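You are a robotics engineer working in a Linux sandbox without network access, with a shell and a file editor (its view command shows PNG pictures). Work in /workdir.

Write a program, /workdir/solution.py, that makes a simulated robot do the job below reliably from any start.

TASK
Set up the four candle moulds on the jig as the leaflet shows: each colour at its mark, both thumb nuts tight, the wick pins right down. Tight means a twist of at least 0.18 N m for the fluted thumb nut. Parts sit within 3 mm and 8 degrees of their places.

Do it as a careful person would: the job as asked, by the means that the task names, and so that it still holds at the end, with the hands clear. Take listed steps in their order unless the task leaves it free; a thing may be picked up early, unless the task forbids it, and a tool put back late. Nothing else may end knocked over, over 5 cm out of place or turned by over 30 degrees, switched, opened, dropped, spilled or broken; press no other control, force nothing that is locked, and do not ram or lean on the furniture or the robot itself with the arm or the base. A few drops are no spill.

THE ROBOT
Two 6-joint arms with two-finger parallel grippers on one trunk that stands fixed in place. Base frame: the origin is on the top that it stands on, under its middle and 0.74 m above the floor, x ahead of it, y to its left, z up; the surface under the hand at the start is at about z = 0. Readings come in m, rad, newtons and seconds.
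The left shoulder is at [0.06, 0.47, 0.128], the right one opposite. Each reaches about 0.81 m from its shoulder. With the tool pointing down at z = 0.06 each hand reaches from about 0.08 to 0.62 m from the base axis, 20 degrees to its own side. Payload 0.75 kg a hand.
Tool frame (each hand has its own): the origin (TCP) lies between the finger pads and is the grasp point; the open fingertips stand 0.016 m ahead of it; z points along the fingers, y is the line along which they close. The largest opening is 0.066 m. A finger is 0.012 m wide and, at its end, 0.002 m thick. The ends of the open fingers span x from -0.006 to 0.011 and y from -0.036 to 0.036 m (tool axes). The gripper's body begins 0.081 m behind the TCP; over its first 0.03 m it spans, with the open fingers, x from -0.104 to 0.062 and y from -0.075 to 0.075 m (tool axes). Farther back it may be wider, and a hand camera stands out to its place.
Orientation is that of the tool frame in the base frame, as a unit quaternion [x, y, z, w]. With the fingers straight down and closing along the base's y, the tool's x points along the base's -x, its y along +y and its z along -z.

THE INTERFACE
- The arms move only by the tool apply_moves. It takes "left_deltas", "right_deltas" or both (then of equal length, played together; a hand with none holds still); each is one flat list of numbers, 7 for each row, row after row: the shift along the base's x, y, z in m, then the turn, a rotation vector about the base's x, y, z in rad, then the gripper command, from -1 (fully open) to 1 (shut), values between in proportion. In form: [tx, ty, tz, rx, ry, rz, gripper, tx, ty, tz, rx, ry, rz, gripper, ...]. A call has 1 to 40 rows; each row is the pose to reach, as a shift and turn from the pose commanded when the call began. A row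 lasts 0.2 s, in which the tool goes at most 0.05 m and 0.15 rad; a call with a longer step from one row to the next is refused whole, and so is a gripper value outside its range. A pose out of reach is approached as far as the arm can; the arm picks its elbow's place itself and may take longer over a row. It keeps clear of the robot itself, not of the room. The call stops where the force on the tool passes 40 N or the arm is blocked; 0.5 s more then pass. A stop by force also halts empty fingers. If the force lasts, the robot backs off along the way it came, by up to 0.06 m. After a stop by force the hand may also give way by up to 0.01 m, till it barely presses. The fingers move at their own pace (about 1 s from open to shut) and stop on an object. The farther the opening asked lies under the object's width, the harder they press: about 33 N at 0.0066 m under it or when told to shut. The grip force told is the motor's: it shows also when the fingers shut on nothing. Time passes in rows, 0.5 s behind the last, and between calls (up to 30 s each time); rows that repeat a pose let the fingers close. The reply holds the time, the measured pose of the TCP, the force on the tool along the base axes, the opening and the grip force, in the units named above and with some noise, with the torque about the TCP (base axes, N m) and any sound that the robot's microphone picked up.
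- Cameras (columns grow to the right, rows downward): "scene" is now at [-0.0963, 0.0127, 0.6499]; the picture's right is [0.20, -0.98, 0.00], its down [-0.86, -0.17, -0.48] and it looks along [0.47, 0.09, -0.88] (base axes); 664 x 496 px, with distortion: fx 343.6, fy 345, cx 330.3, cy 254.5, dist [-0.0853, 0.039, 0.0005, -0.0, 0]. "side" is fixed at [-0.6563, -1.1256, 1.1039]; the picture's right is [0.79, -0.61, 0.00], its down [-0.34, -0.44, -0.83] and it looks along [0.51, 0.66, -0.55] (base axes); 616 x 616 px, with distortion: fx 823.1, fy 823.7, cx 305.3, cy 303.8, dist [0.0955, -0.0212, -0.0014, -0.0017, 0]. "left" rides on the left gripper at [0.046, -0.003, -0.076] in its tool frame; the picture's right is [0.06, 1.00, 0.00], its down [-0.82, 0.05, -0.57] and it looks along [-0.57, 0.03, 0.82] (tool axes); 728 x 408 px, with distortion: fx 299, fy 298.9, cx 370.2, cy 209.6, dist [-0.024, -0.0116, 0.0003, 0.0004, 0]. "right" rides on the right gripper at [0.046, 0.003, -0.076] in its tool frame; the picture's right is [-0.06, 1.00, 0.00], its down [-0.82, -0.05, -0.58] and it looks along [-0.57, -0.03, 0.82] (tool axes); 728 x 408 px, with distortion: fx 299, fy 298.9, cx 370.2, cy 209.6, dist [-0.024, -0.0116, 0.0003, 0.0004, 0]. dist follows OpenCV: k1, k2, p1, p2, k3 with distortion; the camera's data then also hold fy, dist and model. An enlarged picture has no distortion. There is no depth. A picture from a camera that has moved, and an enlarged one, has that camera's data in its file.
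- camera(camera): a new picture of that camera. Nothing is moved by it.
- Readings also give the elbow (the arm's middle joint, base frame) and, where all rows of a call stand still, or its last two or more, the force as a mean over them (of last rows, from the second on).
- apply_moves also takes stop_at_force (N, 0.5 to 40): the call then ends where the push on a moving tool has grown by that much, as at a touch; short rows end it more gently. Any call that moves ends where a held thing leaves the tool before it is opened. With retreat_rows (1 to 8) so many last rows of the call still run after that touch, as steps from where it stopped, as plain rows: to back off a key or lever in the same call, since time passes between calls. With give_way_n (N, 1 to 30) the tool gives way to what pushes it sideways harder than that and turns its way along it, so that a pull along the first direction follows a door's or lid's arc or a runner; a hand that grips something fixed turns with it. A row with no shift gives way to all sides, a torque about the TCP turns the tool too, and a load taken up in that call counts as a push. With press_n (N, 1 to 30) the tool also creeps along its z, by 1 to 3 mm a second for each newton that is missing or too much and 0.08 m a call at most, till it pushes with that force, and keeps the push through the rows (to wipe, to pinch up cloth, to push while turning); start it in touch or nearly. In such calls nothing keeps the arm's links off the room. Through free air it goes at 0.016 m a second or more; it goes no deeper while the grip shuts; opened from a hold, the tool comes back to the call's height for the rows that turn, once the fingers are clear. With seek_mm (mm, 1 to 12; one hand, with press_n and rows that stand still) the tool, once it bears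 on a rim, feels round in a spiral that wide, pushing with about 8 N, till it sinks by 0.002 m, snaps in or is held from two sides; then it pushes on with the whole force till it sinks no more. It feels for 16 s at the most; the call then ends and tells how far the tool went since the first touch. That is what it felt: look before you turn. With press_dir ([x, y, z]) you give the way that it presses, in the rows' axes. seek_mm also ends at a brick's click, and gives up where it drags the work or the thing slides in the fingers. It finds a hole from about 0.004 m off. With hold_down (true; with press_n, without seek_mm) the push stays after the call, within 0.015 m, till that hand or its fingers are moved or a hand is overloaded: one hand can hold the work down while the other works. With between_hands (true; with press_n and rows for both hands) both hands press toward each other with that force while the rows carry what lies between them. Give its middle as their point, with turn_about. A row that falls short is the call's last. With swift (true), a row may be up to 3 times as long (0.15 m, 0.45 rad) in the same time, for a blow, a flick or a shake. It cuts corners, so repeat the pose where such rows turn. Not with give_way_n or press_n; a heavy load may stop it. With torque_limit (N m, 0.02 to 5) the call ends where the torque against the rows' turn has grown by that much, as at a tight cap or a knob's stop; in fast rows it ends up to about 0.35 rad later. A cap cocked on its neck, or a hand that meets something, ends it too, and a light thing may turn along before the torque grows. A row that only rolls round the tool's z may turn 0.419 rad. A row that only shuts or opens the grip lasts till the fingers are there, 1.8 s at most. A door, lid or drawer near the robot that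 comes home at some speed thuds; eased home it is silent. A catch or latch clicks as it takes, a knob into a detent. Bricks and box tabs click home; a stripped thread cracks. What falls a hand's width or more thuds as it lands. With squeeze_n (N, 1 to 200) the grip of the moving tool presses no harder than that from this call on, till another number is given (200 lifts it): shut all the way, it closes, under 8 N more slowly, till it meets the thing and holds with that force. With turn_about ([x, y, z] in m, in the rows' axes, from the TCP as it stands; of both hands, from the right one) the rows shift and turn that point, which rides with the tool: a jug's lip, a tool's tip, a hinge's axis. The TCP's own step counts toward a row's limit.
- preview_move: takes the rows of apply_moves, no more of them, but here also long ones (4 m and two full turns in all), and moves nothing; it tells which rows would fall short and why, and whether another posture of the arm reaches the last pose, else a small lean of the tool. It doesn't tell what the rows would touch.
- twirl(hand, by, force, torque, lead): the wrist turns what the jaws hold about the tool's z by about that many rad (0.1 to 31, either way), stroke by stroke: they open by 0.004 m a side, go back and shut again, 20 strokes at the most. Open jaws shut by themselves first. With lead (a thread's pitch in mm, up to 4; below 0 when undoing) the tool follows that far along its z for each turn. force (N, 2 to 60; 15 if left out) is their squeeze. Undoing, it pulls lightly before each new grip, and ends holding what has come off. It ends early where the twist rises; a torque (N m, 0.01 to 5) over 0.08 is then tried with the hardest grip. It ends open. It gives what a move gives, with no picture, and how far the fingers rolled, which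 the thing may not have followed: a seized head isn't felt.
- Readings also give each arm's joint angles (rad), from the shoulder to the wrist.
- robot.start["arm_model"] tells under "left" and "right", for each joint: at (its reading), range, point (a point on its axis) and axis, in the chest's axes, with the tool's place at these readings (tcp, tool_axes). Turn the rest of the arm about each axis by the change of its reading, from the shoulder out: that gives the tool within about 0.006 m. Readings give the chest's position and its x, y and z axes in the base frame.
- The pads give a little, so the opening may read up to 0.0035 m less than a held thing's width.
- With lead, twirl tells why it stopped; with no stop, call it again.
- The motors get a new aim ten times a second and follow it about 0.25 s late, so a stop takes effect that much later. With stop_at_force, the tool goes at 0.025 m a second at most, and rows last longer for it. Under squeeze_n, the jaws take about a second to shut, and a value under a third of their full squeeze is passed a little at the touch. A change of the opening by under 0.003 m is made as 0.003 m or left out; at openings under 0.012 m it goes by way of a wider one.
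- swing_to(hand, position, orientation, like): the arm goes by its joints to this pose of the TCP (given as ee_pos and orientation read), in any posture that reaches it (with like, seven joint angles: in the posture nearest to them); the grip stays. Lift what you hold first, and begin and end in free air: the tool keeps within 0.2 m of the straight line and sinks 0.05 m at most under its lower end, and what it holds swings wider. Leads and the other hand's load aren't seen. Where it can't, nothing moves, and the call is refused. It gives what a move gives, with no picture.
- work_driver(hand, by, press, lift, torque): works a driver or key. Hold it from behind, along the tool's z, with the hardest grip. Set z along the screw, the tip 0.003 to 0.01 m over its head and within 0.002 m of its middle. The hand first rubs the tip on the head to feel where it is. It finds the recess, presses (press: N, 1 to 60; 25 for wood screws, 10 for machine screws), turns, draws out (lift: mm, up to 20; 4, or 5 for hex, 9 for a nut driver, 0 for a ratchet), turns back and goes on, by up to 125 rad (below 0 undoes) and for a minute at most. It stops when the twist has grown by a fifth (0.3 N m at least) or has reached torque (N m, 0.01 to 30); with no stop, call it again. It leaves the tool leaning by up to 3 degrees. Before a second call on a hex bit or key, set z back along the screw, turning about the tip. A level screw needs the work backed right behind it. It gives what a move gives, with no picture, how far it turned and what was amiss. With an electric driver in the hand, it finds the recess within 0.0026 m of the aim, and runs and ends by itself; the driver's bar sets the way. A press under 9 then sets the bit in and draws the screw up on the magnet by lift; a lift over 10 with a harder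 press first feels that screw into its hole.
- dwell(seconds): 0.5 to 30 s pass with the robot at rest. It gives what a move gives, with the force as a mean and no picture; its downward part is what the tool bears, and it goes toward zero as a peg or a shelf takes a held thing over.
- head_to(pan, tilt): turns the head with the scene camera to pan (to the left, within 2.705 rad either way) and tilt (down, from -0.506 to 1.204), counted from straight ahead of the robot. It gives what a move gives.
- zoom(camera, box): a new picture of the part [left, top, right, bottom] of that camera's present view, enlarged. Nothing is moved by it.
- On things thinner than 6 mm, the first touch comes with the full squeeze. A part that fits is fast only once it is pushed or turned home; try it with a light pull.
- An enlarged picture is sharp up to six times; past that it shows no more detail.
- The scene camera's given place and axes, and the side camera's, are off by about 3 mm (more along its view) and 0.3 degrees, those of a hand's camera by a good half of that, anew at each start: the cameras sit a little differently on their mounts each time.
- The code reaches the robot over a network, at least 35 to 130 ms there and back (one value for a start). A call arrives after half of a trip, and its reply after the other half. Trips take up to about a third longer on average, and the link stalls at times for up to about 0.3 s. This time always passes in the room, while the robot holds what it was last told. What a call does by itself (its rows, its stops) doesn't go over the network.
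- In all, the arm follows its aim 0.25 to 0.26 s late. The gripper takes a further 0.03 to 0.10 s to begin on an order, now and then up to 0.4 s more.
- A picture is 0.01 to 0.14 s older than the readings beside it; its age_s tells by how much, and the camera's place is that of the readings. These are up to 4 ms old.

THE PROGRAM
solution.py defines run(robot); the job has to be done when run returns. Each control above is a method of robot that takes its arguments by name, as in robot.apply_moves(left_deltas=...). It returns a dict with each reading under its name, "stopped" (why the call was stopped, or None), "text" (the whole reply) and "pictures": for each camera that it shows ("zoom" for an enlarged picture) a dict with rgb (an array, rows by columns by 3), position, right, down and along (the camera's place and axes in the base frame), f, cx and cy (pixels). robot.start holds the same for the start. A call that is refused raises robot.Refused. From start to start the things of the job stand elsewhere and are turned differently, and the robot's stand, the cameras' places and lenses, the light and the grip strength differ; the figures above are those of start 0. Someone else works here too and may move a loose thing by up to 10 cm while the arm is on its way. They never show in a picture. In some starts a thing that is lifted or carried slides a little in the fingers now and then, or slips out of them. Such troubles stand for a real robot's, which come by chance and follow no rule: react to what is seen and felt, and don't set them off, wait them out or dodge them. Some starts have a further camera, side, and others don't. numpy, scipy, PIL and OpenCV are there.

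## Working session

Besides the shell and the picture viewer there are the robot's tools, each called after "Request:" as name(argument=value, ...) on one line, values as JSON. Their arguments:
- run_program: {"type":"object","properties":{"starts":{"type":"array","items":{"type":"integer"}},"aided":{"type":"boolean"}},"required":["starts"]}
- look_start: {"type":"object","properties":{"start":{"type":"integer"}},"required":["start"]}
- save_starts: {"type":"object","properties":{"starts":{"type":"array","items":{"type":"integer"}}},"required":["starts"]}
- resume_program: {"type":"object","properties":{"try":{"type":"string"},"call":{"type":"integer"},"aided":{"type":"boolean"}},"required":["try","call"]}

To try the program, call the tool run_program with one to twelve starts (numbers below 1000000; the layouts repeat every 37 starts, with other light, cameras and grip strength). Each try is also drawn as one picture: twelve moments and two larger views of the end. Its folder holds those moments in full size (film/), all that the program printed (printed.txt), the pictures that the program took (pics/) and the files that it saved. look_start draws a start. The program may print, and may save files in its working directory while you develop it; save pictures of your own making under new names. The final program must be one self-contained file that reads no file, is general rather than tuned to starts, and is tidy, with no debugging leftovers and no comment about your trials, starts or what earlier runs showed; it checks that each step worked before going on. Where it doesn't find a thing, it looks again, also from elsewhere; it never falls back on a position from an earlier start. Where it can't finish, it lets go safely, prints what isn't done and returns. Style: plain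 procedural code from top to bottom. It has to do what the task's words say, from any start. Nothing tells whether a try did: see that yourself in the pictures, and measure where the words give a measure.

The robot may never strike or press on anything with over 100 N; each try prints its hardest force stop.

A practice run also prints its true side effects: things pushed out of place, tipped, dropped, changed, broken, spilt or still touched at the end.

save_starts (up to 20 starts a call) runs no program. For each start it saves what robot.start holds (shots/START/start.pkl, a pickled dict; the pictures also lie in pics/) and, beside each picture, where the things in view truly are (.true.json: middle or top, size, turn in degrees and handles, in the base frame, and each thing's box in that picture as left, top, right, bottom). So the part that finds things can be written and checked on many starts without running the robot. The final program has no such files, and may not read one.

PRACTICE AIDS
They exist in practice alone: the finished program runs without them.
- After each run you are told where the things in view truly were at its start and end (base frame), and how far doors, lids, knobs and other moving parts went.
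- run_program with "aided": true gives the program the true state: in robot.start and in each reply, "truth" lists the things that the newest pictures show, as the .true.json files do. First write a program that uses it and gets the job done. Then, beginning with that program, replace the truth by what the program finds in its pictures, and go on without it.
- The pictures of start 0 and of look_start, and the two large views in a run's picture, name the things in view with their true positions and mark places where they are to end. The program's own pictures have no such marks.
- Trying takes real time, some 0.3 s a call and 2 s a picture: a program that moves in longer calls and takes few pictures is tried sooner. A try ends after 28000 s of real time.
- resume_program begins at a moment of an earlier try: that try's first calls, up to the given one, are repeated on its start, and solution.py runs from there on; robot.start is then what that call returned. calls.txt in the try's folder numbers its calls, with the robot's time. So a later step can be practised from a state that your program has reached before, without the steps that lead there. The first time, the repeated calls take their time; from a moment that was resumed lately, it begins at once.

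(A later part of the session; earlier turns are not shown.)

```bash
cd /workdir; cat src/e_arm.py src/f_hand.py
```

```text
# ---------------------------------------------------------------- the arms

HANDS = ("left", "right")
SHOULDER = {"left": np.array([0.06, 0.47, 0.128]), "right": np.array([0.06, -0.47, 0.128])}
SIGNS = {"left": np.array([-1, 1, 1, -1, 1, -1]), "right": np.ones(6)}
UPPER_ARM, FOREARM, WRIST_TO_TCP, BEND = 0.30594, 0.300, 0.1997, 0.1974
LOWEST = np.array([-2.6, -1.7, 0.62, -2.6, 0.3, -2.98])
HIGHEST = np.array([2.6, 1.15, 2.72, 2.6, 2.15, 2.98])
SAG_AND_FRICTION = np.array([[0, 3.0], [-22.8, 17.6], [-5.6, 8.5], [0, 3.5], [0, 4.6], [0, 3.0]]) * 1e-3
SCATTER = np.array([2, 2.8, 4, 2, 3.3, 2.5]) * 1e-3
FULL_OPEN = 66 * MM
MAST = np.linspace([0, 0, 0.07], [-0.16, 0, 0.57], 26)
LOCAL_DOUBT = np.r_[[1.2 * MM] * 3, [0.25 * DEG] * 3]
ERROR_DOUBT = np.r_[[0.03] * 6, [5 * MM] * 3, [0.015] * 3, [0.7 * MM] * 3, [0.003] * 3, 0.05, 0.05, 0.1, 0.1, LOCAL_DOUBT]

cell = {}
arms = {}


class Trouble(Exception):
    """A step has gone wrong and has to be begun again."""


def attitude(heading, tilt=0.0, cant=0.0):
    """Fingers down, the hand camera looking toward the heading, the fingertips swung that way by the tilt and aside by the cant."""
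    return rot_z(heading) @ rot_of([cant, 0, 0]) @ rot_y(-tilt) @ np.diag([-1.0, 1, -1])


def forward(hand, q):
    """The tool's pose at these joint angles, and its Jacobian."""
    waist = rot_z(q[0])
    forearm = waist @ rot_y(q[1] + q[2])
    rolled = forearm @ rot_z(q[3])
    R = rolled @ rot_y(q[4]) @ rot_z(q[5])
    elbow = SHOULDER[hand] + waist @ rot_y(q[1] + BEND)[:, 2] * UPPER_ARM
    wrist = elbow + forearm[:, 2] * FOREARM
    p = wrist + R[:, 2] * WRIST_TO_TCP
    axes = np.array([[0, 0, 1.0], waist[:, 1], waist[:, 1], forearm[:, 2], rolled[:, 1], R[:, 2]])
    hinges = np.array([SHOULDER[hand], SHOULDER[hand], elbow, wrist, wrist, wrist])
    return make_pose(p, R), np.vstack([np.cross(axes, p - hinges).T, axes.T])


def backward(hand, T, roll=0.0):
    """The joint angles for a pose, with the wrist's roll nearest to the one given; out of reach the arm is straight."""
    w = T[:3, 3] - T[:3, 2] * WRIST_TO_TCP - SHOULDER[hand]
    waist = np.arctan2(w[1], w[0])
    bend = np.arccos(np.clip((w @ w - UPPER_ARM ** 2 - FOREARM ** 2) / (2 * UPPER_ARM * FOREARM), -1, 1))
    raised = np.arctan2(length(w[:2]), w[2]) - np.arctan2(FOREARM * np.sin(bend), UPPER_ARM + FOREARM * np.cos(bend))
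    M = (rot_z(waist) @ rot_y(raised + bend)).T @ T[:3, :3]
    return np.array([waist, raised - BEND, bend + BEND, np.arctan2(M[1, 2], M[0, 2]), np.arccos(np.clip(M[2, 2], -1, 1)),
                     roll + wrap(np.arctan2(M[2, 1], -M[2, 0]) - roll)])


def margin_of(q):
    return min((q - LOWEST).min(), (HIGHEST - q).min())


def about(offset):
    """Takes a shift and turn about one point to the same motion about a point that lies offset from it."""
    M = np.eye(6)
    M[:3, 3:] = np.cross(offset, np.eye(3))
    return M


def error_basis(hand, q):
    """How the true tool pose follows from joint offsets, the arm's mount, the tool's mount, sag and a local rest."""
    T, J = forward(hand, q)
    out = length((T[:3, 3] - 0.15 * T[:3, 2] - SHOULDER[hand])[:2])
    sag = np.c_[J[:, 1] * (out - 0.45), J[:, 2] * (np.sin(q[1] + q[2]) - 1), J[:, 3] * J[2, 3], J[:, 4] * J[2, 4]]
    return np.hstack([J, about(T[:3, 3] - SHOULDER[hand]), np.kron(np.eye(2), T[:3, :3]), sag, np.eye(6)])


def tool_pose(hand, q=None):
    """Where the tool truly is at these joint readings, as far as the pictures have told."""
    q, error = arms[hand]["q"] if q is None else q, arms[hand]["error"]
    return nudged(forward(hand, q + error[:6])[0], error_basis(hand, q)[:, 6:] @ error[6:])


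def joints_for(hand, T, roll=0.0):
    """The joint readings at which the tool truly has this pose."""
    error = arms[hand]["error"]
    q = backward(hand, T, roll)
    for _ in range(2):
        q = backward(hand, nudged(T, -error_basis(hand, q)[:, 6:] @ error[6:]), roll) - error[:6]
    return q


def take_readings(reply):
    for hand, arm in arms.items():
        q = np.array(reply[hand + "_joint angles"])[[0, 1, 3, 4, 5, 6]] * SIGNS[hand]
        T, J = forward(hand, q)
        read = make_pose(reply[hand + "_ee_pos"], Rotation.from_quat(reply[hand + "_orientation"]).as_matrix())
        weighed = J.T / np.square([0.1 * MM] * 3 + [0.0007] * 3)
        arm["q"] = q + np.linalg.solve(weighed @ J + np.eye(6) / 0.0006 ** 2, weighed @ gap(read, T))
        arm["width"], arm["squeeze"] = reply[hand + "_width"], reply[hand + "_grip_force"]
        arm["twist"] = -read[:3, 2] @ reply[hand + "_torque"]
    return reply


def set_up_arms(start):
    for hand in HANDS:
        arms[hand] = {"error": np.zeros(len(ERROR_DOUBT)), "doubt": np.diag(ERROR_DOUBT ** 2), "opening": FULL_OPEN,
                      "lag": np.zeros((6, 2)), "lag doubt": np.array([np.diag([0.7, 0.4]) * s * s for s in SCATTER]),
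                      "holds": None, "in step": False, "knows jig": False}
    take_readings(start)
    for hand, arm in arms.items():
        arm["command"], arm["looked at"] = arm["q"].copy(), arm["q"].copy()
        arm["eye"] = inverse(forward(hand, arm["q"])[0]) @ make_view(start["pictures"][hand])["read"]


def lag_at(hand, q):
    """For each joint, how far its command must be ahead for the weight, and for friction either way."""
    out = UPPER_ARM * np.sin(q[1] + BEND) + FOREARM * np.sin(q[1] + q[2])
    return SAG_AND_FRICTION + arms[hand]["lag"] + np.outer(np.eye(6)[1], [-0.056, 0.038]) * (out - 0.45)


def lose_command(hand):
    """After a call that ends where it likes, the command is taken to lie where the arm has come to rest."""
    arms[hand]["command"], arms[hand]["in step"] = arms[hand]["q"].copy(), False


def regain_command(hand):
    """In free air, an absolute move to about where the tool is makes its commanded pose known again."""
    arm = arms[hand]
    command = np.clip(arm["q"] + lag_at(hand, arm["q"]) @ [1, 0], LOWEST, HIGHEST)
    T, like = forward(hand, command)[0], np.insert(arm["q"] * SIGNS[hand], 2, 0)
    try:
        take_readings(cell["robot"].swing_to(hand=hand, position=T[:3, 3].tolist(), like=like.tolist(),
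                                             orientation=Rotation.from_matrix(T[:3, :3]).as_quat().tolist()))
        arm["command"], arm["in step"] = command, True
    except cell["robot"].Refused:
        pass


def strays(hand, q, shift, turn):
    """Whether the tool is farther than by a shift or a turn from where these joint angles would have it."""
    off = gap(forward(hand, q)[0], forward(hand, arms[hand]["q"])[0])
    return length(off[:3]) > shift or length(off[3:]) > turn


def send(hand, commands, turn=0.13, **options):
    """Plays joint commands, in as many rows and calls as they need; a row turns by no more than turn."""
    arm, rows, last = arms[hand], [], arms[hand]["command"]
    for command in commands:
        steps = np.array([forward(hand, q)[1] @ (command - last) for q in np.linspace(last, command, 3)])
        count = max(length(steps[:, :3]).max() / 0.044, length(steps[:, 3:]).max() / turn, np.abs(command - last).max() / turn)
        rows += list(np.linspace(last, command, int(count) + 2)[1:])
        last = command
    grip = float(np.clip(1 - 2 * arm["opening"] / FULL_OPEN, -1, 1))
    while rows:
        count = 40 if np.abs(np.array(rows[:40]) - arm["command"]).sum(1).max() < 2.8 else 16
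        part, rows = rows[:count], rows[count:]
        start = forward(hand, arm["command"])[0]
        deltas = [float(v) for q in part for v in np.r_[gap(forward(hand, q)[0], start), grip]]
        reply = take_readings(cell["robot"].apply_moves(**{hand + "_deltas": deltas}, **options))
        arm["command"] = part[-1]
        if reply["stopped"] or strays(hand, part[-1] - lag_at(hand, part[-1])[:, 0], 50 * MM, 20 * DEG):
            lose_command(hand)
            raise Trouble(f"the {hand} arm was stopped: {reply['stopped'] or 'it does not follow'}")


def drive(hand, path, free=True):
    """Leads the joints through these readings; each command is ahead by what weight and friction hold back.

    Moves through free air teach how much that is, or show that the arm is out of step with its command.
    """
    arm, commands = arms[hand], []
    last, way, run = arm["q"], np.zeros(6), np.zeros(6)
    for q in path:
        moves = np.abs(q - last) > np.where(way * (q - last) > 0, 0, 0.001)
        turned = moves & (np.sign(q - last) != way)
        run = np.where(turned, 0, run) + moves * np.abs(q - last)
        way, last = np.where(moves, np.sign(q - last), way), np.where(moves, q, last)
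        commands.append(last + (lag_at(hand, last) * np.c_[np.ones(6), way]).sum(1))
    send(hand, commands)
    if free and strays(hand, last, 11 * MM, 2.5 * DEG):
        arm["in step"], arm["lag"] = False, arm["lag"] / 2
    if free and arm["in step"]:
        for j in np.flatnonzero(run > 0.006):
            H, P = np.array([1, way[j]]), arm["lag doubt"][j] + np.diag([0.02, 0.004]) * SCATTER[j] ** 2
            gain = P @ H / (H @ P @ H + SCATTER[j] ** 2)
            arm["lag"][j] += gain * np.clip(last[j] - arm["q"][j], -3 * SCATTER[j], 3 * SCATTER[j])
            arm["lag doubt"][j] = P - np.outer(gain, H @ P)


def relax(hand):
    """Takes the push off the tool where it stands."""
    drive(hand, [arms[hand]["q"]], free=False)


def set_fingers(hand, opening, **options):
    relax(hand)
    arms[hand]["opening"] = float(np.clip(opening, 0, FULL_OPEN))
    send(hand, [arms[hand]["command"]], **options)


def glide(hand, goal, step=0.02, free=True):
    """Moves the tool along a straight line, by about step metres a row."""
    start, path = tool_pose(hand), [arms[hand]["q"]]
    way = gap(goal, start)
    for s in np.linspace(0, 1, int(max(length(way[:3]) / step, length(way[3:]) / 0.12)) + 2)[1:]:
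        path.append(joints_for(hand, nudged(start, s * way), path[-1][5]))
    if margin_of(path[-1]) < -0.06:
        raise Trouble(f"the {hand} arm does not reach that far")
    drive(hand, path[1:], free=free)


def eased(hand, T, roll=0.0):
    """The joints for a pose in passing; where the arm does not reach it, the tool leans outward until it does."""
    out = T[:3, 3] - SHOULDER[hand]
    axis = np.array([out[1], -out[0], 0]) / length(out[:2])
    for lean in np.arange(0, 60, 2) * DEG:
        q = joints_for(hand, nudged(T, np.r_[0, 0, 0, lean * axis]), roll)
        if q[2] > LOWEST[2] and q[4] < HIGHEST[4]:
            break
    return q


def along_line(hand, start, end, roll):
    """The joints along a straight way on which the tool does not turn."""
    way = end[:3, 3] - start[:3, 3]
    return [eased(hand, shifted(start, s * way), roll) for s in np.linspace(0, 1, int(length(way) / 0.03) + 2)]


def lift(hand, rise):
    """Takes the tool straight up from what it may be touching."""
    tool = tool_pose(hand)
    drive(hand, along_line(hand, tool, shifted(tool, [0, 0, rise]), arms[hand]["q"][5])[1:], free=False)


def raised(T, height):
    """The pose taken up to a height, and further if the back of a tilted hand hangs lower than its fingertips."""
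    overhang = max(0.112 * T[2, 0] + 0.108 * T[2, 2], 0)
    return shifted(T, [0, 0, max(height + overhang - T[2, 3], 0)])


def roomy(T):
    """The pose moved away from tall things until the hand can turn freely."""
    tall = np.vstack([cell.get("big things", np.zeros((0, 3))), MAST + [0.03, 0.02, 0], MAST + [0.03, -0.02, 0]])
    tall, T = tall[tall[:, 2] > 0.2, :2], shifted(T, [min(front_at(T[1, 3]) - T[0, 3], 0), 0, 0])
    for _ in range(3):
        away = T[:2, 3] - tall[length(T[:2, 3] - tall).argmin()]
        T = shifted(T, np.r_[away * max(0.145 / length(away) - 1, 0), 0])
    return T


def way_out(hand, T, roll, height):
    """The joints along the way from a pose straight up to a height, and on to where the hand can turn."""
    top = raised(T, height)
    return along_line(hand, T, top, roll) + along_line(hand, top, roomy(top), roll)[1:]


def travel(hand, goal, height):
    """Takes the tool up to a height, across, and down to the goal."""
    for _ in range(2):
        up = way_out(hand, tool_pose(hand), arms[hand]["q"][5], height)
        if not arms[hand]["in step"]:
            drive(hand, up[1:], free=False)
            regain_command(hand)
            up = up[-1:] * 2
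        down = way_out(hand, goal, joints_for(hand, goal)[5], height)[::-1]
        across = np.linspace(up[-1], down[0], int(np.abs(down[0] - up[-1]).max() / 0.1) + 2)[1:-1]
        across = [eased(hand, roomy(raised(tool_pose(hand, q), height)), q[5]) for q in across]
        drive(hand, up[1:] + up[-1:] + across + down[:1] + down)
        if not strays(hand, down[-1], 11 * MM, 2.5 * DEG):
            return
    raise Trouble(f"the {hand} arm does not get to where it is sent")


def park(hand):
    """Takes the hand out to its own side, clear of the work and of the head camera's view."""
    goal = make_pose(SHOULDER[hand] + [0.21, 0, 0.172], attitude(0))
    if length(tool_pose(hand)[:3, 3] - goal[:3, 3]) > 0.04:
        travel(hand, goal, 0.2)


# ---------------------------------------------------------------- the hands and their cameras

TIP = 16 * MM


def add_hull(model, points):
    planes = np.unique(np.round(ConvexHull(np.array(points) * MM).equations, 6), axis=0)
    model["solids"].append((planes * [1, 1, 1, -1], None))
    model["corners"] += [np.array(p) * MM for p in points if p[2] < 0]


@functools.cache
def hand_model(opening):
    """The gripper in the tool frame (opening in mm): its bulk, and the edges of the fingers that its camera sees."""
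    model, half = dict(new_model(), corners=[]), opening / 2
    for s in (-1, 1):
        add_line(model, (8.2, s * (half + 2.6), 15.9), (15.6, s * (half + 17.3), -20))
        add_line(model, (8.2, s * (half + 0.1), 15.9), (-1.5, s * (half + 0.1), 15.9))
        add_line(model, (-1.5, s * (half + 0.1), 15.9), (-19, s * (half + 4.8), -35))
        add_hull(model, [(x, s * (half + y), z) for xs, ys, z in (
            ((-4, 9), (-0.4, 3), 16.5), ((-14, 17), (2, 19), -20), ((-27, 28), (4, 28), -54), ((-25, 25), (2, 28), -81))
            for x in xs for y in ys])
    for xs, ys, zs in (((-27, 23), (-76, 76), (-112, -80)), ((20, 60), (-11, 11), (-98, -79)),
                       ((-112, -58), (-23, 23), (-145, -92)), ((-60, 30), (-30, 30), (-230, -108))):
        add_hull(model, [(x, y, z) for x in xs for y in ys for z in zs])
    return model


def hand_body(hand, pose=None):
    return hand_model(round(arms[hand]["width"] / MM)), tool_pose(hand) if pose is None else pose


def snap(hand):
    """A picture of the hand's camera, placed by what is known of the arm."""
    view = make_view(cell["robot"].camera(camera=hand)["pictures"][hand])
    view["pose"] = tool_pose(hand) @ arms[hand]["eye"]
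    return view


def find_fingers(hand, views):
    """Finds how the camera sits on the hand, from where it sees the open fingers."""
    fingers, eye = dict(hand_model(66), solids=[]), arms[hand]["eye"]
    brightest = np.max([view["rgb"].max(2) for view in views], 0)
    view = dict(views[0], pose=eye, cache={}, rgb=np.repeat(np.clip(brightest, 30, 160)[..., None], 3, 2))
    motion, share, _ = fit_edges([view], [(fingers, np.eye(4))], [2 * MM] * 3 + [0.003] * 3, pivot=eye[:3, 3],
                                 reaches=(24, 16, 8, 4, 2))
    if share > 0.6:
        arms[hand]["eye"] = inverse(motion) @ eye
    return share > 0.6


def arm_doubt(hand):
    """The covariance of the tool's pose; what was learnt locally fades as the arm moves on."""
    arm = arms[hand]
    keep = np.exp(-length((arm["q"] - arm["looked at"]) * [1, 1, 1, 0.5, 0.5, 0.3]) / 0.4 - 0.02)
    scale = np.r_[np.ones(len(ERROR_DOUBT) - 6), [keep] * 6]
    arm["doubt"] = arm["doubt"] * np.outer(scale, scale) + np.diag(ERROR_DOUBT ** 2 * (1 - scale ** 2))
    arm["error"], arm["looked at"] = arm["error"] * scale, arm["q"].copy()
    B = error_basis(hand, arm["q"])
    return B @ arm["doubt"] @ B.T


def learn_pose(hand, motion, prior, cov):
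    """Takes in a fit that had to move the room by this motion: in truth the tool is off by its inverse."""
    arm, B = arms[hand], error_basis(hand, arms[hand]["q"])
    before = tool_pose(hand)
    gain = arm["doubt"] @ B.T @ np.linalg.inv(prior)
    step = gain @ gap(inverse(motion) @ before, before)
    arm["error"] = arm["error"] + step
    arm["doubt"] = arm["doubt"] - gain @ (prior - cov) @ gain.T
    arm["error"][-6:] += gap(nudged(before, B @ step), tool_pose(hand))


def turned_onto(view, bodies, others, reach, rolls):
    """The motion about the camera that lays the bodies' edges best on the picture's, by search."""
    eye, axes, best = view["pose"][:3, 3], view["pose"][:3, :3], (-1, np.eye(4))
    for roll in rolls:
        motion = nudged(np.eye(4), np.r_[0, 0, 0, roll * axes[:, 2]], eye)
        _, pixels, normals = edges_in_view(view, [(model, motion @ pose) for model, pose in bodies], others)
        if len(pixels) > 20:
            shift, score = best_shift(view, pixels, normals, reach, 2.0)
            a, b = (axes @ np.r_[(pixels.mean(0) + s - view["centre"]) / view["f"], 1] for s in (0, shift))
            if score > best[0]:
                best = score, nudged(motion, np.r_[0, 0, 0, np.cross(a / length(a), b / length(b))], eye)
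    return best[1]


def take_bearings(hand, view, bodies, others):
    """Corrects what is known of the arm from things of known place in its picture; tells how well they fitted."""
    prior, tool = arm_doubt(hand), tool_pose(hand)
    view["pose"] = tool @ arms[hand]["eye"]
    others = others + [hand_body(hand)]
    rough = np.sqrt(np.trace(prior[3:, 3:])) > 1.5 * DEG
    best = (0, None, None)
    for reach in (44,) if rough else (0, 20):
        guess = turned_onto(view, bodies, others, reach, np.arange(-6, 7, 2) * DEG * rough if rough else [0]) if reach else np.eye(4)
        motion, share, cov = fit_edges([view], [(model, guess @ pose) for model, pose in bodies], prior, others, tool[:3, 3],
                                       (16, 12, 8, 6, 4, 2, 2) if rough else (8, 6, 4, 2, 2), inverse(guess))
        best = max(best, (share, motion @ guess, cov), key=lambda fit: fit[0])
        if share > 0.6:
            break
    if best[0] > 0.45:
        learn_pose(hand, best[1], prior, best[2])
        view["pose"] = tool_pose(hand) @ arms[hand]["eye"]
    return best[0]
```

```bash
cd /workdir; cat src/i_plan.py src/l_main.py src/k_hunt.py
```

```text
# ---------------------------------------------------------------- choosing hand, grip and way

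PINCH_Z = {"seal": 5.5, "tube": 56, "cap": 10, "bar": 5.5, "nut": 10.5, "pin": 100}
TIPS_Z = {"seal": 2.0, "tube": 42, "cap": 4.5, "bar": 1.2, "nut": 3, "pin": 92.5}
MOUTH_Z = {"seal": SPIGOT_TOP, "tube": SPIGOT_TOP, "cap": 94, "bar": STUD_TOP, "nut": STUD_TOP, "pin": 111}
TILTS = (0, 8, -8, 16, -16, 24, -24, 32, -32)
PIN_TILTS = (0, 8, -8, 16, 24, -48, -56)
ODD_TILTS = tuple(sorted(range(-144, 145, 8), key=abs))
OVER_ALL = 0.16
TOO_COSTLY, HOPELESS = 45.0, 1000.0

failed_grips = []


def width_of(part):
    """What lies between the pads; a seal would squash, so it is taken by its wall."""
    wall = {"tube": 3.3, "cap": 4.9}.get(part["kind"])
    return MM * (2 * (BORE[part["colour"]] + wall) if wall else {"seal": 8, "bar": 20, "nut": 28.8, "pin": 17.6}[part["kind"]])


def offset_of(part):
    """How far from a part's axis the fingers meet."""
    return (BORE[part["colour"]] + 4) * MM if part["kind"] == "seal" else 0.0


def hold_of(part, twist, tilt, cant, side):
    """A grip, as the tool's pose in the part's own frame, with the lowest corner of the fingertips at its proper height."""
    kind = part["kind"]
    R = attitude(twist + (0 if kind == "bar" else 90 * DEG), tilt, cant)
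    room = (PINCH_Z[kind] - TIPS_Z[kind] - 7 * abs(np.sin(tilt))) * MM - (width_of(part) / 2 + 4 * MM) * abs(np.sin(cant))
    depth = np.clip(room / max(np.cos(tilt), 0.01), 4 * MM if abs(tilt) > 36 * DEG else -1, TIP)
    return make_pose([0, 0, PINCH_Z[kind] * MM] - R @ [1.5 * MM, side * offset_of(part), TIP - depth], R)


def styles_for(part, pose, onto_jig):
    """The twists (onto the corners), tilts, cants and sides that a part may be held with.

    A pin goes onto the jig only at tilts at which the hand's camera sees its point.
    """
    kind, odd = part["kind"], not stands(pose)
    tilts = PIN_TILTS if kind == "pin" and onto_jig else ODD_TILTS if odd and not onto_jig else TILTS
    cants = (0, 10, -10, 16, -16) if kind == "bar" and not onto_jig else (0,)
    twists = (0, 30) if odd and part["colour"] == "yellow" and kind != "seal" else (0,)
    return [(twist * DEG, tilt * DEG, cant * DEG, side) for twist in twists for cant in cants for tilt in tilts
            for side in ((1, -1) if kind == "seal" else (0,))]


def look_alikes(part, pose):
    """The poses in which a part fills the same space."""
    ends = [pose, flipped(part, pose)] if part["kind"] in REVERSIBLE and pose[2, 2] < 0.8 else [pose]
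    return [spun(end, spin) for end in ends for spin in np.arange(0, 2 * np.pi - 0.01, period_of(part) or 15 * DEG)]


def obstacles(but=None):
    """Points on everything that the hand must not touch."""
    ring = np.c_[np.cos(np.arange(0, 6.28, 0.1)), np.sin(np.arange(0, 6.28, 0.1)), np.zeros(63)]
    columns = [(SHOULDER[hand] * [1, 1, 0], radius, top) for hand in HANDS for radius, top in ((0.105, 0.025), (0.075, 0.17))]
    columns.append((np.zeros(3), 0.042, 0.07))
    points = [foot + ring * radius + [0, 0, z] for foot, radius, top in columns for z in np.arange(top, 0, -0.02)]
    points += [centre + ring[::3] * 0.026 for centre in MAST]
    bodies = all_bodies(but)
    return np.vstack(points + [cell["big things"]] + [outline(model, pose, np.array([0, 0, 1.0]))[0] for model, pose in bodies])


def around(points, pose):
    """The obstacles that matter for a grip on a part at a pose; the spigot that it sits on does not."""
    distance = length(points[:, :2] - pose[:2, 3])
    at_station = stands(pose) and any(length(place["pose"][:2, 3] - pose[:2, 3]) < 4 * MM for place in places)
    return points[(distance < 0.3) & ((distance > 0.032 * at_station) | (points[:, 2] > (SPIGOT_TOP + 1) * MM))]


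def floor_at(points):
    """The height of the table, or of the jig's plate, under each point."""
    return PLATE_TOP * MM * (np.abs(carry(inverse(cell["jig"]), points)[..., :2]) < [0.046, 0.171]).all(-1)


def fingertips(tool, opening):
    return carry(tool, [[x * MM, side * (opening / 2 + 2 * MM), TIP] for x in (-4, 8.5) for side in (-1, 1)])


def off_the_floor(tool, opening):
    """The tool drawn back along its fingers until their tips are clear of the floor."""
    tips = fingertips(tool, opening)
    lack = max((floor_at(tips) + 1.0 * MM - tips[:, 2]).max(), 0)
    return shifted(tool, tool[:3, 2] * lack / tool[2, 2])


def clearance(tool, opening, points):
    """How far the hand stays from the points, and all but its fingertips from the table."""
    model, local = hand_model(round(opening / MM)), carry(inverse(tool), points)
    local = local[(np.abs(local - [-0.025, 0, -0.1]) < [0.11, 0.1, 0.14]).all(1)]
    gaps = [(local @ planes[:, :3].T - planes[:, 3]).max(1).min() for planes, _ in model["solids"] if len(local)]
    return min(gaps + [carry(tool, model["corners"])[:, 2].min(), 0.02])


def crowding(tool, width, points):
    """A cost for how near the hand comes to other things with a thing of that width, and the opening to come and go with."""
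    poses, options = (tool, shifted(tool, [0, 0, 0.025]), shifted(tool, -0.03 * tool[:3, 2])), []
    for spare, price in ((12 * MM, 0), (7 * MM, 1.5)):
        room = min(clearance(pose, min(width + spare, FULL_OPEN), points) for pose in poses)
        options.append((price + 8 * ramp(room, 10 * MM, 0) ** 2 + 3 * max(0, -room / MM), min(width + spare, FULL_OPEN)))
        if room > 6 * MM:
            break
    return min(options)


def strain(hand, tool, rise, bound=HOPELESS):
    """A cost that grows as the tool slants, and as its pose, or the one above it, comes near the arm's limits."""
    slant = np.square(np.arcsin(np.clip(tool[2, :2], -1, 1)) / [14 * DEG, 7 * DEG]).sum() / 2
    wrist = tool[:3, 3] - WRIST_TO_TCP * tool[:3, 2]
    behind_mast = wrist[0] < 0 and wrist[1] * np.sign(SHOULDER[hand][1]) < 0.1
    if tool[2, 2] > -np.cos(63 * DEG) or abs(tool[2, 1]) > 0.55 or slant > bound or behind_mast or margin_of(backward(hand, tool)) < -0.25:
        return HOPELESS
    low, high = joints_for(hand, tool), joints_for(hand, shifted(tool, [0, 0, rise]))
    if min(margin_of(low), margin_of(high)) < 0:
        return HOPELESS
    elbow = 6 * ramp(high[2], 1.2, LOWEST[2]) ** 2 + 6 * ramp(max(low[2], high[2]), 2.55, HIGHEST[2]) ** 2
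    failures = sum(other == hand and length(gap(tool, failed) / [0.02, 0.02, 0.02, 0.3, 0.3, 0.3]) < 1 for other, failed in failed_grips)
    return slant + elbow + 3 * ramp(abs(low[5]), 2.7, HIGHEST[5]) + 0.1 * abs(low[5]) + abs(low[3]) + 12 * failures


def rise_at(part, pose):
    """How far a part has to go straight up to be clear of where it is."""
    if stands(pose) and pose[2, 3] > 10 * MM:
        return max(MOUTH_Z[part["kind"]] * MM - pose[2, 3], 5 * MM) + 12 * MM
    return RACK_TOP * MM + 5 * MM if stands(pose) and part["kind"] == "pin" else 0.025


def best_grip(hand, part, pose, hold, width, points, bound=HOPELESS):
    """The best way for a hand to have a part in this hold at a pose, or at one that looks the same."""
    best, rise, poses = {"cost": HOPELESS}, rise_at(part, pose), look_alikes(part, pose)
    for least, index in sorted((strain(hand, other @ hold, rise, bound), index) for index, other in enumerate(poses)):
        if least < min(bound, best["cost"], TOO_COSTLY):
            tool = off_the_floor(poses[index] @ hold, width + 7 * MM)
            drawn = length(tool[:3, 3] - (poses[index] @ hold)[:3, 3])
            depth = TIP - carry(inverse(tool) @ poses[index], [0, 0, PINCH_Z[part["kind"]] * MM])[2]
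            cost, opening = crowding(tool, width, around(points, pose))
            cost += least + 8 * np.clip(min(3 * MM - depth, drawn - 0.5 * MM) / MM, 0, None)
            if cost < min(best["cost"], TOO_COSTLY):
                best = {"cost": cost, "pose": poses[index], "tool": tool, "width": width, "opening": opening}
    return best


def best_leg(part, start, target, points, bound, takes):
    """The best way, if it costs less than the bound, for one hand to take a part from a pose to a target.

    takes keeps the grips at that pose from one target to the next.
    """
    best = {"cost": bound}
    for style in styles_for(part, start, "kind" in target):
        for hand in HANDS:
            width = width_of(part) / np.cos(style[0])
            if (hand, style) not in takes:
                takes[hand, style] = best_grip(hand, part, start, hold_of(part, *style), width, points, best["cost"])
            take = takes[hand, style]
            if take["cost"] < best["cost"]:
                hold = inverse(take["pose"]) @ take["tool"]
                put = best_grip(hand, part, target["pose"], hold, width, points, best["cost"] - take["cost"])
                if take["cost"] + put["cost"] < best["cost"]:
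                    best = {"cost": take["cost"] + put["cost"], "part": part, "hand": hand, "take": take, "to": target}
    return best


def free_spots(radius, points, middle=None):
    """Bare places on the table, those first that both hands reach best, or that are nearest to a middle."""
    grid = np.stack(np.meshgrid(np.arange(0.04, 0.56, 0.015), np.arange(-0.6, 0.6, 0.015), [0.0]), -1).reshape(-1, 3)
    room = cKDTree(points[points[:, 2] < 0.14][:, :2]).query(grid[:, :2])[0] - radius
    far = np.max([length((grid - SHOULDER[hand])[:, :2]) for hand in HANDS], 0) if middle is None else length((grid - middle)[:, :2])
    order, spots = np.argsort(far + 1.5 * np.maximum(0.045 - room, 0)), []
    for index in order[(room[order] > 0.014) & (floor_at(grid[order]) == 0)]:
        if len(spots) < 4 and all(length(grid[index] - other) > 0.04 for other in spots):
            spots.append(grid[index])
    return spots


def standing_stopovers(part, points, middle=None):
    """Bare places where a part can be stood to change hands or grips."""
    yaws = np.linspace(0, period_of(part), 3 if period_of(part) > 1 else 1, False)
    spots = [] if part["kind"] == "pin" else free_spots(length(part["model"]["points"][:, :2]).max(), points, middle)
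    return [{"pose": make_pose(point, rot_z(yaw)), "rest": make_pose(point, rot_z(yaw)), "price": 0} for point in spots for yaw in yaws]


def leaning_stopovers(part, points, middle=None):
    """Ways to put down a part that cannot be stood: when let go, a long one sinks onto its side and a flat one onto its foot."""
    long, stopovers = part["kind"] in ("tube", "pin"), []
    for point in free_spots(radius_of(part["model"]) + 10 * MM, points, middle):
        for yaw in np.arange(0, 360, 45) * DEG:
            leans = (90, 70, 55) if long else (0, 35, 55, 68, 78)
            poses = [resting(part, make_pose([0, 0, 0], rot_z(yaw) @ rot_y(lean * DEG) @ rot_z(90 * DEG)), point) for lean in leans]
            stopovers += [{"pose": pose, "rest": poses[0] if long else make_pose(point), "price": 8 * long + ((lean - leans[0]) / 20) ** 2}
                          for lean, pose in zip(leans, poses) if lean]
    return stopovers


def plan_move(part, place):
    """The next move toward a place: straight there, or to a stopover if that is far better.

    A pin stops over in another mould, other parts on the table.
    """
    points, takes = obstacles(but=part), {}
    best = best_leg(part, part["pose"], place, points, HOPELESS, takes)
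    detour = 5 + 10 * part["stopovers"]
    moulds = [other for other in places if other["kind"] == part["kind"] == "pin" and other["part"] is None and other is not place]
    for worth, stopovers in ((2, lambda: moulds + standing_stopovers(part, points)), (40, lambda: leaning_stopovers(part, points))):
        onwards = {}
        for stopover in stopovers() if best["cost"] > detour + worth else []:
            extra, rest = detour + stopover.get("price", 0), stopover.get("rest", stopover["pose"])
            leg = best_leg(part, part["pose"], stopover, points, best["cost"] - extra, takes)
            if "hand" in leg:
                if rest.tobytes() not in onwards:
                    onwards[rest.tobytes()] = best_leg(part, rest, place, points, min(best["cost"] - extra, 2 * TOO_COSTLY), {})["cost"]
                cost = leg["cost"] + extra + onwards[rest.tobytes()]
                best = min(best, dict(leg, cost=cost), key=lambda move: move["cost"])
    return best


def next_move(kind):
    """The best move toward one of the empty places for a kind of part; a part that lies on the jig goes first.

    The pins go first to the moulds farthest from their rack, so that the nearer ones can serve as stopovers.
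    """
    empty = [place for place in places if place["kind"] == kind and place["part"] is None]
    spare = [part for part in loose_parts() if part["kind"] == kind and part["pose"] is not None]
    strays = [part for part in spare if floor_at(middle_of(*body_of(part))) > 0]
    if kind == "pin":
        order = sorted((place for place in places if place["kind"] == kind),
                       key=lambda place: -length(place["pose"][:2, 3] - cell.get("rack", np.eye(4))[:2, 3]))
        first = [place["part"] for place in order].index(None)
        empty, spare = [order[first]], [place["part"] for place in order[first:] if place["part"]] + spare
    best = {"cost": HOPELESS}
    for choice in (strays, spare):
        if best["cost"] > 100:
            for place in empty:
                for part in choice:
                    if part["colour"] == place["colour"] and best["cost"] > 4:
                        best = min(best, plan_move(part, place), key=lambda move: move["cost"])
    return best


def clearing_move(kind):
    """A move that takes another part from beside one that no hand gets at."""
    best = {"cost": HOPELESS}
    known = [part for part in loose_parts() if part["pose"] is not None]
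    for other in known:
        middle, points, takes = middle_of(*body_of(other)), obstacles(), {}
        if any(part is not other and part["kind"] == kind and near([body_of(part)], middle, 0.07) for part in known):
            for stopover in standing_stopovers(other, points):
                leg = best_leg(other, other["pose"], stopover, obstacles(but=other), HOPELESS, takes)
                best = min(best, dict(leg, cost=leg["cost"] + 20 * other["stopovers"]), key=lambda move: move["cost"])
    return best


# ---------------------------------------------------------------- the job

MOST_TROUBLES, MOST_HUNTS, MOST_STEPS = 20, 6, 150


def free_hands():
    """After trouble: sets aside what a hand still holds, and opens fingers that are shut on anything else."""
    for hand, arm in arms.items():
        for _ in range(3):
            try:
                if arm["holds"]:
                    set_aside(hand)
            except (Trouble, cell["robot"].Refused) as trouble:
                print(f"Trouble: {trouble}.")
        try:
            if arm["holds"]:
                let_go(hand, arm["width"] + 12 * MM)
            elif arm["opening"] == 0:
                set_fingers(hand, arm["width"] + 12 * MM)
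        except (Trouble, cell["robot"].Refused) as trouble:
            print(f"Trouble: {trouble}.")


def kind_due():
    """The kind of part that the leaflet wants next, if any."""
    return next((place["kind"] for place in places if place["part"] is None), None)


def next_step():
    """Does what is due: a survey at each step of the leaflet and after trouble, the hunt for a missing part, or a move."""
    kind = kind_due()
    if not places or cell["surveyed"] != [kind]:
        survey()
        cell["surveyed"] = [kind_due()]
        return
    due = [part for part in loose_parts() if part["kind"] == kind]
    lost = [part for part in due if part["pose"] is None and (part["hunts"] < 3 or all(other["pose"] is None for other in due))]
    if lost:
        hunt(min(lost, key=lambda part: part["hunts"]))
        return
    for plan in (next_move, clearing_move):
        move = plan(kind)
        if move["cost"] < 4 * TOO_COSTLY:
            carry_out(move)
            return
    for part in due:
        part["mishaps"] = 2
    for part in [part for part in due if part["pose"] is not None and part["hunts"]][:1]:
        if kind not in ("tube", "pin") or not stands(part["pose"]):
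            shove(part)
    raise Trouble(f"no hand gets at a {kind}")


def run(robot):
    cell["robot"], cell["surveyed"], troubles = robot, [], 0
    set_up_arms(robot.start)
    for _ in range(MOST_STEPS):
        if cell["surveyed"] == [None] or troubles == MOST_TROUBLES or any(part["hunts"] > MOST_HUNTS for part in parts):
            break
        try:
            next_step()
        except (Trouble, robot.Refused) as trouble:
            print(f"Trouble: {trouble}.")
            cell["surveyed"], troubles = [], troubles + 1
            free_hands()
    for hand in HANDS:
        try:
            park(hand)
        except (Trouble, robot.Refused) as trouble:
            print(f"Trouble: {trouble}.")
    undone = [place["name"] for place in places if place["part"] is None] if places else ["everything: the jig was not found"]
    print("Not done: " + ", ".join(undone) + "." if undone else "All four moulds are set up.")
# ---------------------------------------------------------------- the hunt for a part that may lie anyhow

SEARCH_STEPS = {"seal": (15, 20, 15), "tube": (15, 10, 20), "cap": (15, 20, 20), "bar": (15, 8, 30), "nut": (15, 20, 30), "pin": (15, 5, 30)}
LOOKOUT_Z = 0.19


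def marks_model():
    model = new_model()
    for y in STATION_Y.values():
        add_solid(model, 4, (7, 18), PLATE_TOP - 2, PLATE_TOP + 2, (-38.1, y))
    return model


def lookalike_bodies(part):
    """The known things that could be taken for a part by their colour; every other hunt for a nut leaves out the yellow mould too."""
    tints = [part["colour"] or part["kind"]] + ["yellow"] * (part["kind"] == "nut" and part["hunts"] % 2)
    akin = [other for other in parts if not other["seat"] or (other["colour"] or other["kind"]) in tints]
    return [body_of(other) for other in akin if other["pose"] is not None] + [(marks_model(), cell["jig"])]


def look_down_on(point, eyes, also=()):
    """Takes a picture of a point with a hand's camera, past other things and from another side than the eyes have it."""
    bodies, best = near(all_bodies(), point, 0.15), (2 * TOO_COSTLY, None, None)
    sights = np.array([*point + np.array([[0, 0, 6], [18, 0, 6], [-18, 0, 6], [0, 18, 6], [0, -18, 6]]) * MM, *also])
    for hand, heading, tilt in itertools.product(HANDS, np.arange(0, 360, 30) * DEG, np.array([0, 16, 32, -16, -32]) * DEG):
        R = attitude(heading, tilt)
        eye, ray = R @ arms[hand]["eye"][:3, 3], R @ rot_y(-22 * DEG)[:, 2]
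        height = raised(make_pose([0, 0, 0], R), LOOKOUT_Z)[2, 3] + eye[2]
        tool = make_pose(point + ray * (height - point[2]) / ray[2] - eye, R)
        cost = strain(hand, tool, 0) + 2 * length(roomy(tool)[:3, 3] - tool[:3, 3]) / MM + 5 * length(tool[:3, 3] - tool_pose(hand)[:3, 3])
        cost += sum(10 * ramp(ray @ (point - other) / length(point - other), np.cos(45 * DEG), 1) for other in eyes)
        if cost < best[0]:
            local = carry(inverse(tool @ arms[hand]["eye"]), sights)
            seen = unhidden(tool[:3, 3] + eye, sights, bodies + [(hand_model(66), tool)]) & (local[:, 1] > -0.6 * local[:, 2])
            cost += 15 * np.mean(~seen) + 90 * ramp(clearance(tool, FULL_OPEN, cell["big things"]), 0.02, 0)
            best = min(best, (cost, hand, tool), key=lambda way: way[0])
    _, hand, tool = best
    if hand is None:
        return None
    take_turn(hand)
    arms[hand]["opening"] = FULL_OPEN
    travel(hand, tool, LOOKOUT_Z)
    view = dict(snap(hand), hand=hand)
    take_bearings(hand, view, fixed_bodies(), loose_bodies())
    return view


def without_fingers(view, hand):
    """A picture of a hand's camera with the fingers painted over in the table's colour."""
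    fingers = cv2.GaussianBlur(cv2.dilate(covered(view, [hand_body(hand)], 4), np.ones((11, 11))), (0, 0), 3)[..., None]
    return dict(view, rgb=np.float32(view["rgb"] * (1 - fingers) + fingers * (np.exp(view["wood"]) - 12)), cache={})


def all_turns(part):
    """All the ways that a part can be turned, in steps that the fitting bridges; a bar is spun about its length."""
    lean_step, yaw_step, spin_step = np.array(SEARCH_STEPS[part["kind"]]) * DEG
    spins = turned_stances(make_pose([0, 0, 0], rot_y(-90 * DEG * (part["kind"] == "bar"))), period_of(part), spin_step)
    return [stance @ spin for lean in np.arange(0, (91 if part["kind"] in REVERSIBLE else 181) * DEG, lean_step)
            for stance in turned_stances(make_pose([0, 0, 0], rot_y(lean)), 2 * np.pi, yaw_step / max(np.sin(lean), 1e-3)) for spin in spins]


def crossing(eyes, points):
    """Where the rays from the eyes through the points come nearest to each other."""
    across = [1.001 * np.eye(3) - np.outer(p - eye, p - eye) / length(p - eye) ** 2 for eye, p in zip(eyes, points)]
    return np.linalg.solve(sum(across), sum(A @ p for A, p in zip(across, points)))


def scope_of(part):
    """The middle of a part's colour, how far the part extends from there, and how far off that middle may be guessed."""
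    heart = np.array([0, 0, PINCH_Z["pin"] if part["kind"] == "pin" else HEIGHT[part["kind"]] / 2]) * MM
    slack = {"bar": 45, "tube": 30, "seal": 24, "cap": 22}.get(part["kind"], 16) * MM
    return heart, length(part["model"]["points"] - heart).max(), slack


def fit_anyhow(part, views, point):
    """The pose that fits the pictures best for a part that has the middle of its colour near a point, and how well it does."""
    model, hue, others = part["model"], part["hue"], near(all_bodies(), point, 0.15)
    heart, extent, slack = scope_of(part)
    grain, guesses, best = np.clip(extent / 60, 0.7 * MM, 1.1 * MM), [], (-np.inf, 0, None)
    patches = [patch_of(view, point, extent + slack + 6 * grain, grain) for view in views]
    for turn in all_turns(part):
        pose = shifted(turn, point - carry(turn, heart))
        slid = [slid_onto(patch, hue, model, pose, point[2], int(slack / grain)) for patch in patches]
        middle = crossing([view["pose"][:3, 3] for view in views], [carry(fit, heart) for _, fit in slid])
        pose = shifted(pose, middle - point)
        guesses.append((sum(score for score, _ in slid) - ramp(lowest_of(part, pose), -8 * MM, -20 * MM), pose))
    patches = [patch_of(view, point, extent + slack, grain / 2) for view in views]
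    for _, pose in sorted(guesses, key=lambda guess: -guess[0])[:24]:
        pose = fit_edges(patches, [(model, pose)], [4 * MM] * 3 + [10 * DEG] * 3, others, carry(pose, heart), (10, 8, 6, 4, 3, 3))[0] @ pose
        fits = [fit_edges([patch], [(model, pose)], [1.5 * MM] * 3 + [DEG] * 3, others, carry(pose, heart), (4, 2, 2)) for patch in patches]
        colour = np.mean([max(colour_match(patch, hue, model, fit[0] @ pose, others), 0) for patch, fit in zip(patches, fits)]) ** 0.5
        score = sum(evidence(patch, (model, fit[0] @ pose), others) for patch, fit in zip(patches, fits)) * colour
        if lowest_of(part, pose) > -5 * MM:
            best = max(best, (score, np.mean([fit[1] for fit in fits]) * min(colour / 0.38, 1), pose), key=lambda fit: fit[0])
    return best[1:]


def laid(part, pose):
    """A fitted pose the right way up, and put onto the floor where it all but lies there."""
    pose = flipped(part, pose) if part["kind"] in REVERSIBLE and pose[2, 2] < 0 else pose
    middle = middle_of(part["model"], pose)
    floor = np.r_[middle[:2], floor_at(middle)]
    if lean_of(pose) < 4 * DEG and abs(pose[2, 3] - floor[2]) < 3 * MM:
        return make_pose(floor, rot_z(yaw_of(pose)))
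    return resting(part, pose, floor) if lowest_of(part, pose) - floor[2] < 2.5 * MM else pose


def examine(part, eye, point):
    """Finds where on the ray from an eye to a point a part's colour is, and looks there from two sides; tells the pose if it is the part."""
    ray = point + np.outer(np.arange(0, 0.15, 3 * MM), (eye - point) / (eye - point)[2])
    ray = ray[unhidden(eye, ray, all_bodies()) | (ray[:, 2] > 0.14)]
    point, strength, views = ray[0], -0.1 * ray[:, 2], []
    radius = sum(scope_of(part)[1:])
    for attempt in range(4):
        view = look_down_on(point, [eye] + [view["pose"][:3, 3] for view in views], () if attempt else ray[::5])
        if view is None:
            break
        blur = 0.3 * SPAN[part["kind"]] * view["f"][0] / length(point - view["pose"][:3, 3])
        colour = cv2.GaussianBlur(colour_map(view, part["hue"]) * (1 - covered(view, lookalike_bodies(part), 4)), (0, 0), blur)
        strength = strength + sample(colour, project(view, ray)[None])[0] * in_frame(view, project(view, ray)) * (1 - ray[:, 2])
        aim, point = point, ray[strength.argmax()]
        if length(point - aim) > 0.025:
            views = []
            continue
        views.append(without_fingers(close_up(view["hand"], view, point, radius), view["hand"]))
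        if len(views) == 2:
            score, pose = fit_anyhow(part, views, point)
            return laid(part, pose) if score > 0.6 and not is_taken(part, pose, 0.12) else None
    return None


def outlooks(part):
    """Views in which to look for a part: the head's, a hand's of where it was last and of the jig's far side, the head's to both sides."""
    last = [] if part["last seen"] is None else [part["last seen"] * [1, 1, 0]]
    ahead = np.arctan2(cell["jig"][1, 3], 0.75)
    for where in [ahead, *last, *carry(cell["jig"], [[0.08, 0.1, 0], [0.08, -0.1, 0], [0.19, -0.3, 0]]), ahead + 0.9, ahead - 0.9]:
        for hand in () if np.ndim(where) else HANDS:
            park(hand)
        view = look_down_on(where, [cell["plain"]["pose"][:3, 3]]) if np.ndim(where) else look_round(where, 1.0)
        if view is not None:
            yield view


def clues(part):
    """Where a part may be, as points low on the rays from an eye: on the place where it was last, or at a patch of its colour."""
    for place in places_for(part) if part["last seen"] is not None else ():
        if length((part["last seen"] - place["pose"][:3, 3])[:2]) < 0.025:
            yield place["pose"][:3, 3] + [0, 0, 0.5], place["pose"][:3, 3] * [1, 1, 0] + [0, 0, 5 * MM]
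    for view in outlooks(part):
        for point in likely_places(view, colour_map(view, part["hue"]), SPAN[part["kind"]], cell["jig"][:3, 3], TABLE_REACH,
                                   5 * MM, 2, lookalike_bodies(part)):
            yield view["pose"][:3, 3], point


def find_anyhow(part):
    """Follows the clues until one leads to the part."""
    examined = []
    for eye, point in clues(part):
        if len(examined) < 8 and all(length(point - other) > 0.025 for other in examined):
            examined.append(point)
            pose = examine(part, eye, point)
            if pose is not None:
                return pose
    raise Trouble(f"the {part['name']} is not to be found")


def shove(part):
    """Pushes a part toward more room with the shut fingers, by its top and across its thinnest, so that it falls flat if it is on edge."""
    shape, middle = carry(part["pose"], part["model"]["points"]), middle_of(*body_of(part))
    things, pushes = cKDTree(obstacles(but=part)[:, :2]), []
    for way in (rot_z(angle)[:, 0] for angle in np.arange(0, 360, 5) * DEG):
        start = middle + (((shape - middle) @ way).min() - 14 * MM) * way
        room = sum(min(things.query(points[..., :2])[0].min(), 0.03) for points in (shape + 0.025 * way, start[None]))
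        pushes.append((room - np.ptp(shape @ way), np.r_[start[:2], shape[:, 2].max() - 5 * MM], way))
    _, start, way = max(pushes, key=lambda push: push[0])
    hand, low, _ = hover_over(HANDS[int(middle[1] < 0)], part, start, 3 * MM, np.arange(0, 360, 30) * DEG)
    look_at(hand, part, 0)
    low = off_the_floor(shifted(low, middle_of(*body_of(part)) - middle), 3 * MM)
    glide(hand, low, 6 * MM, free=False)
    glide(hand, shifted(low, 0.034 * way), 4 * MM, free=False)
    lift(hand, 0.03)


def hunt(part):
    """Finds a part that is missing. If it is on its place it stays there: a nut is screwed on, a seal or a pin pressed down."""
    part["hunts"] += 1
    part["pose"], part["mishaps"] = find_anyhow(part), 1
    rise, lean = {"seal": (21, 30), "nut": (19, 20), "pin": (14, 5)}.get(part["kind"], (0, 0))
    for place in places_for(part):
        off = gap(part["pose"], seat_in(place, part))
        if length(off[:2]) < 3 * MM and abs(off[2]) < 2 * MM and length(off[3:]) < 5 * DEG and part["kind"] != "nut":
            count_as_seated(part, place)
        elif length(off[:2]) < 3 * MM and off[2] < rise * MM and length(off[3:]) < lean * DEG:
            part["mishaps"] = 2
            settle(HANDS[int(place["pose"][1, 3] < 0)], part, place)
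```

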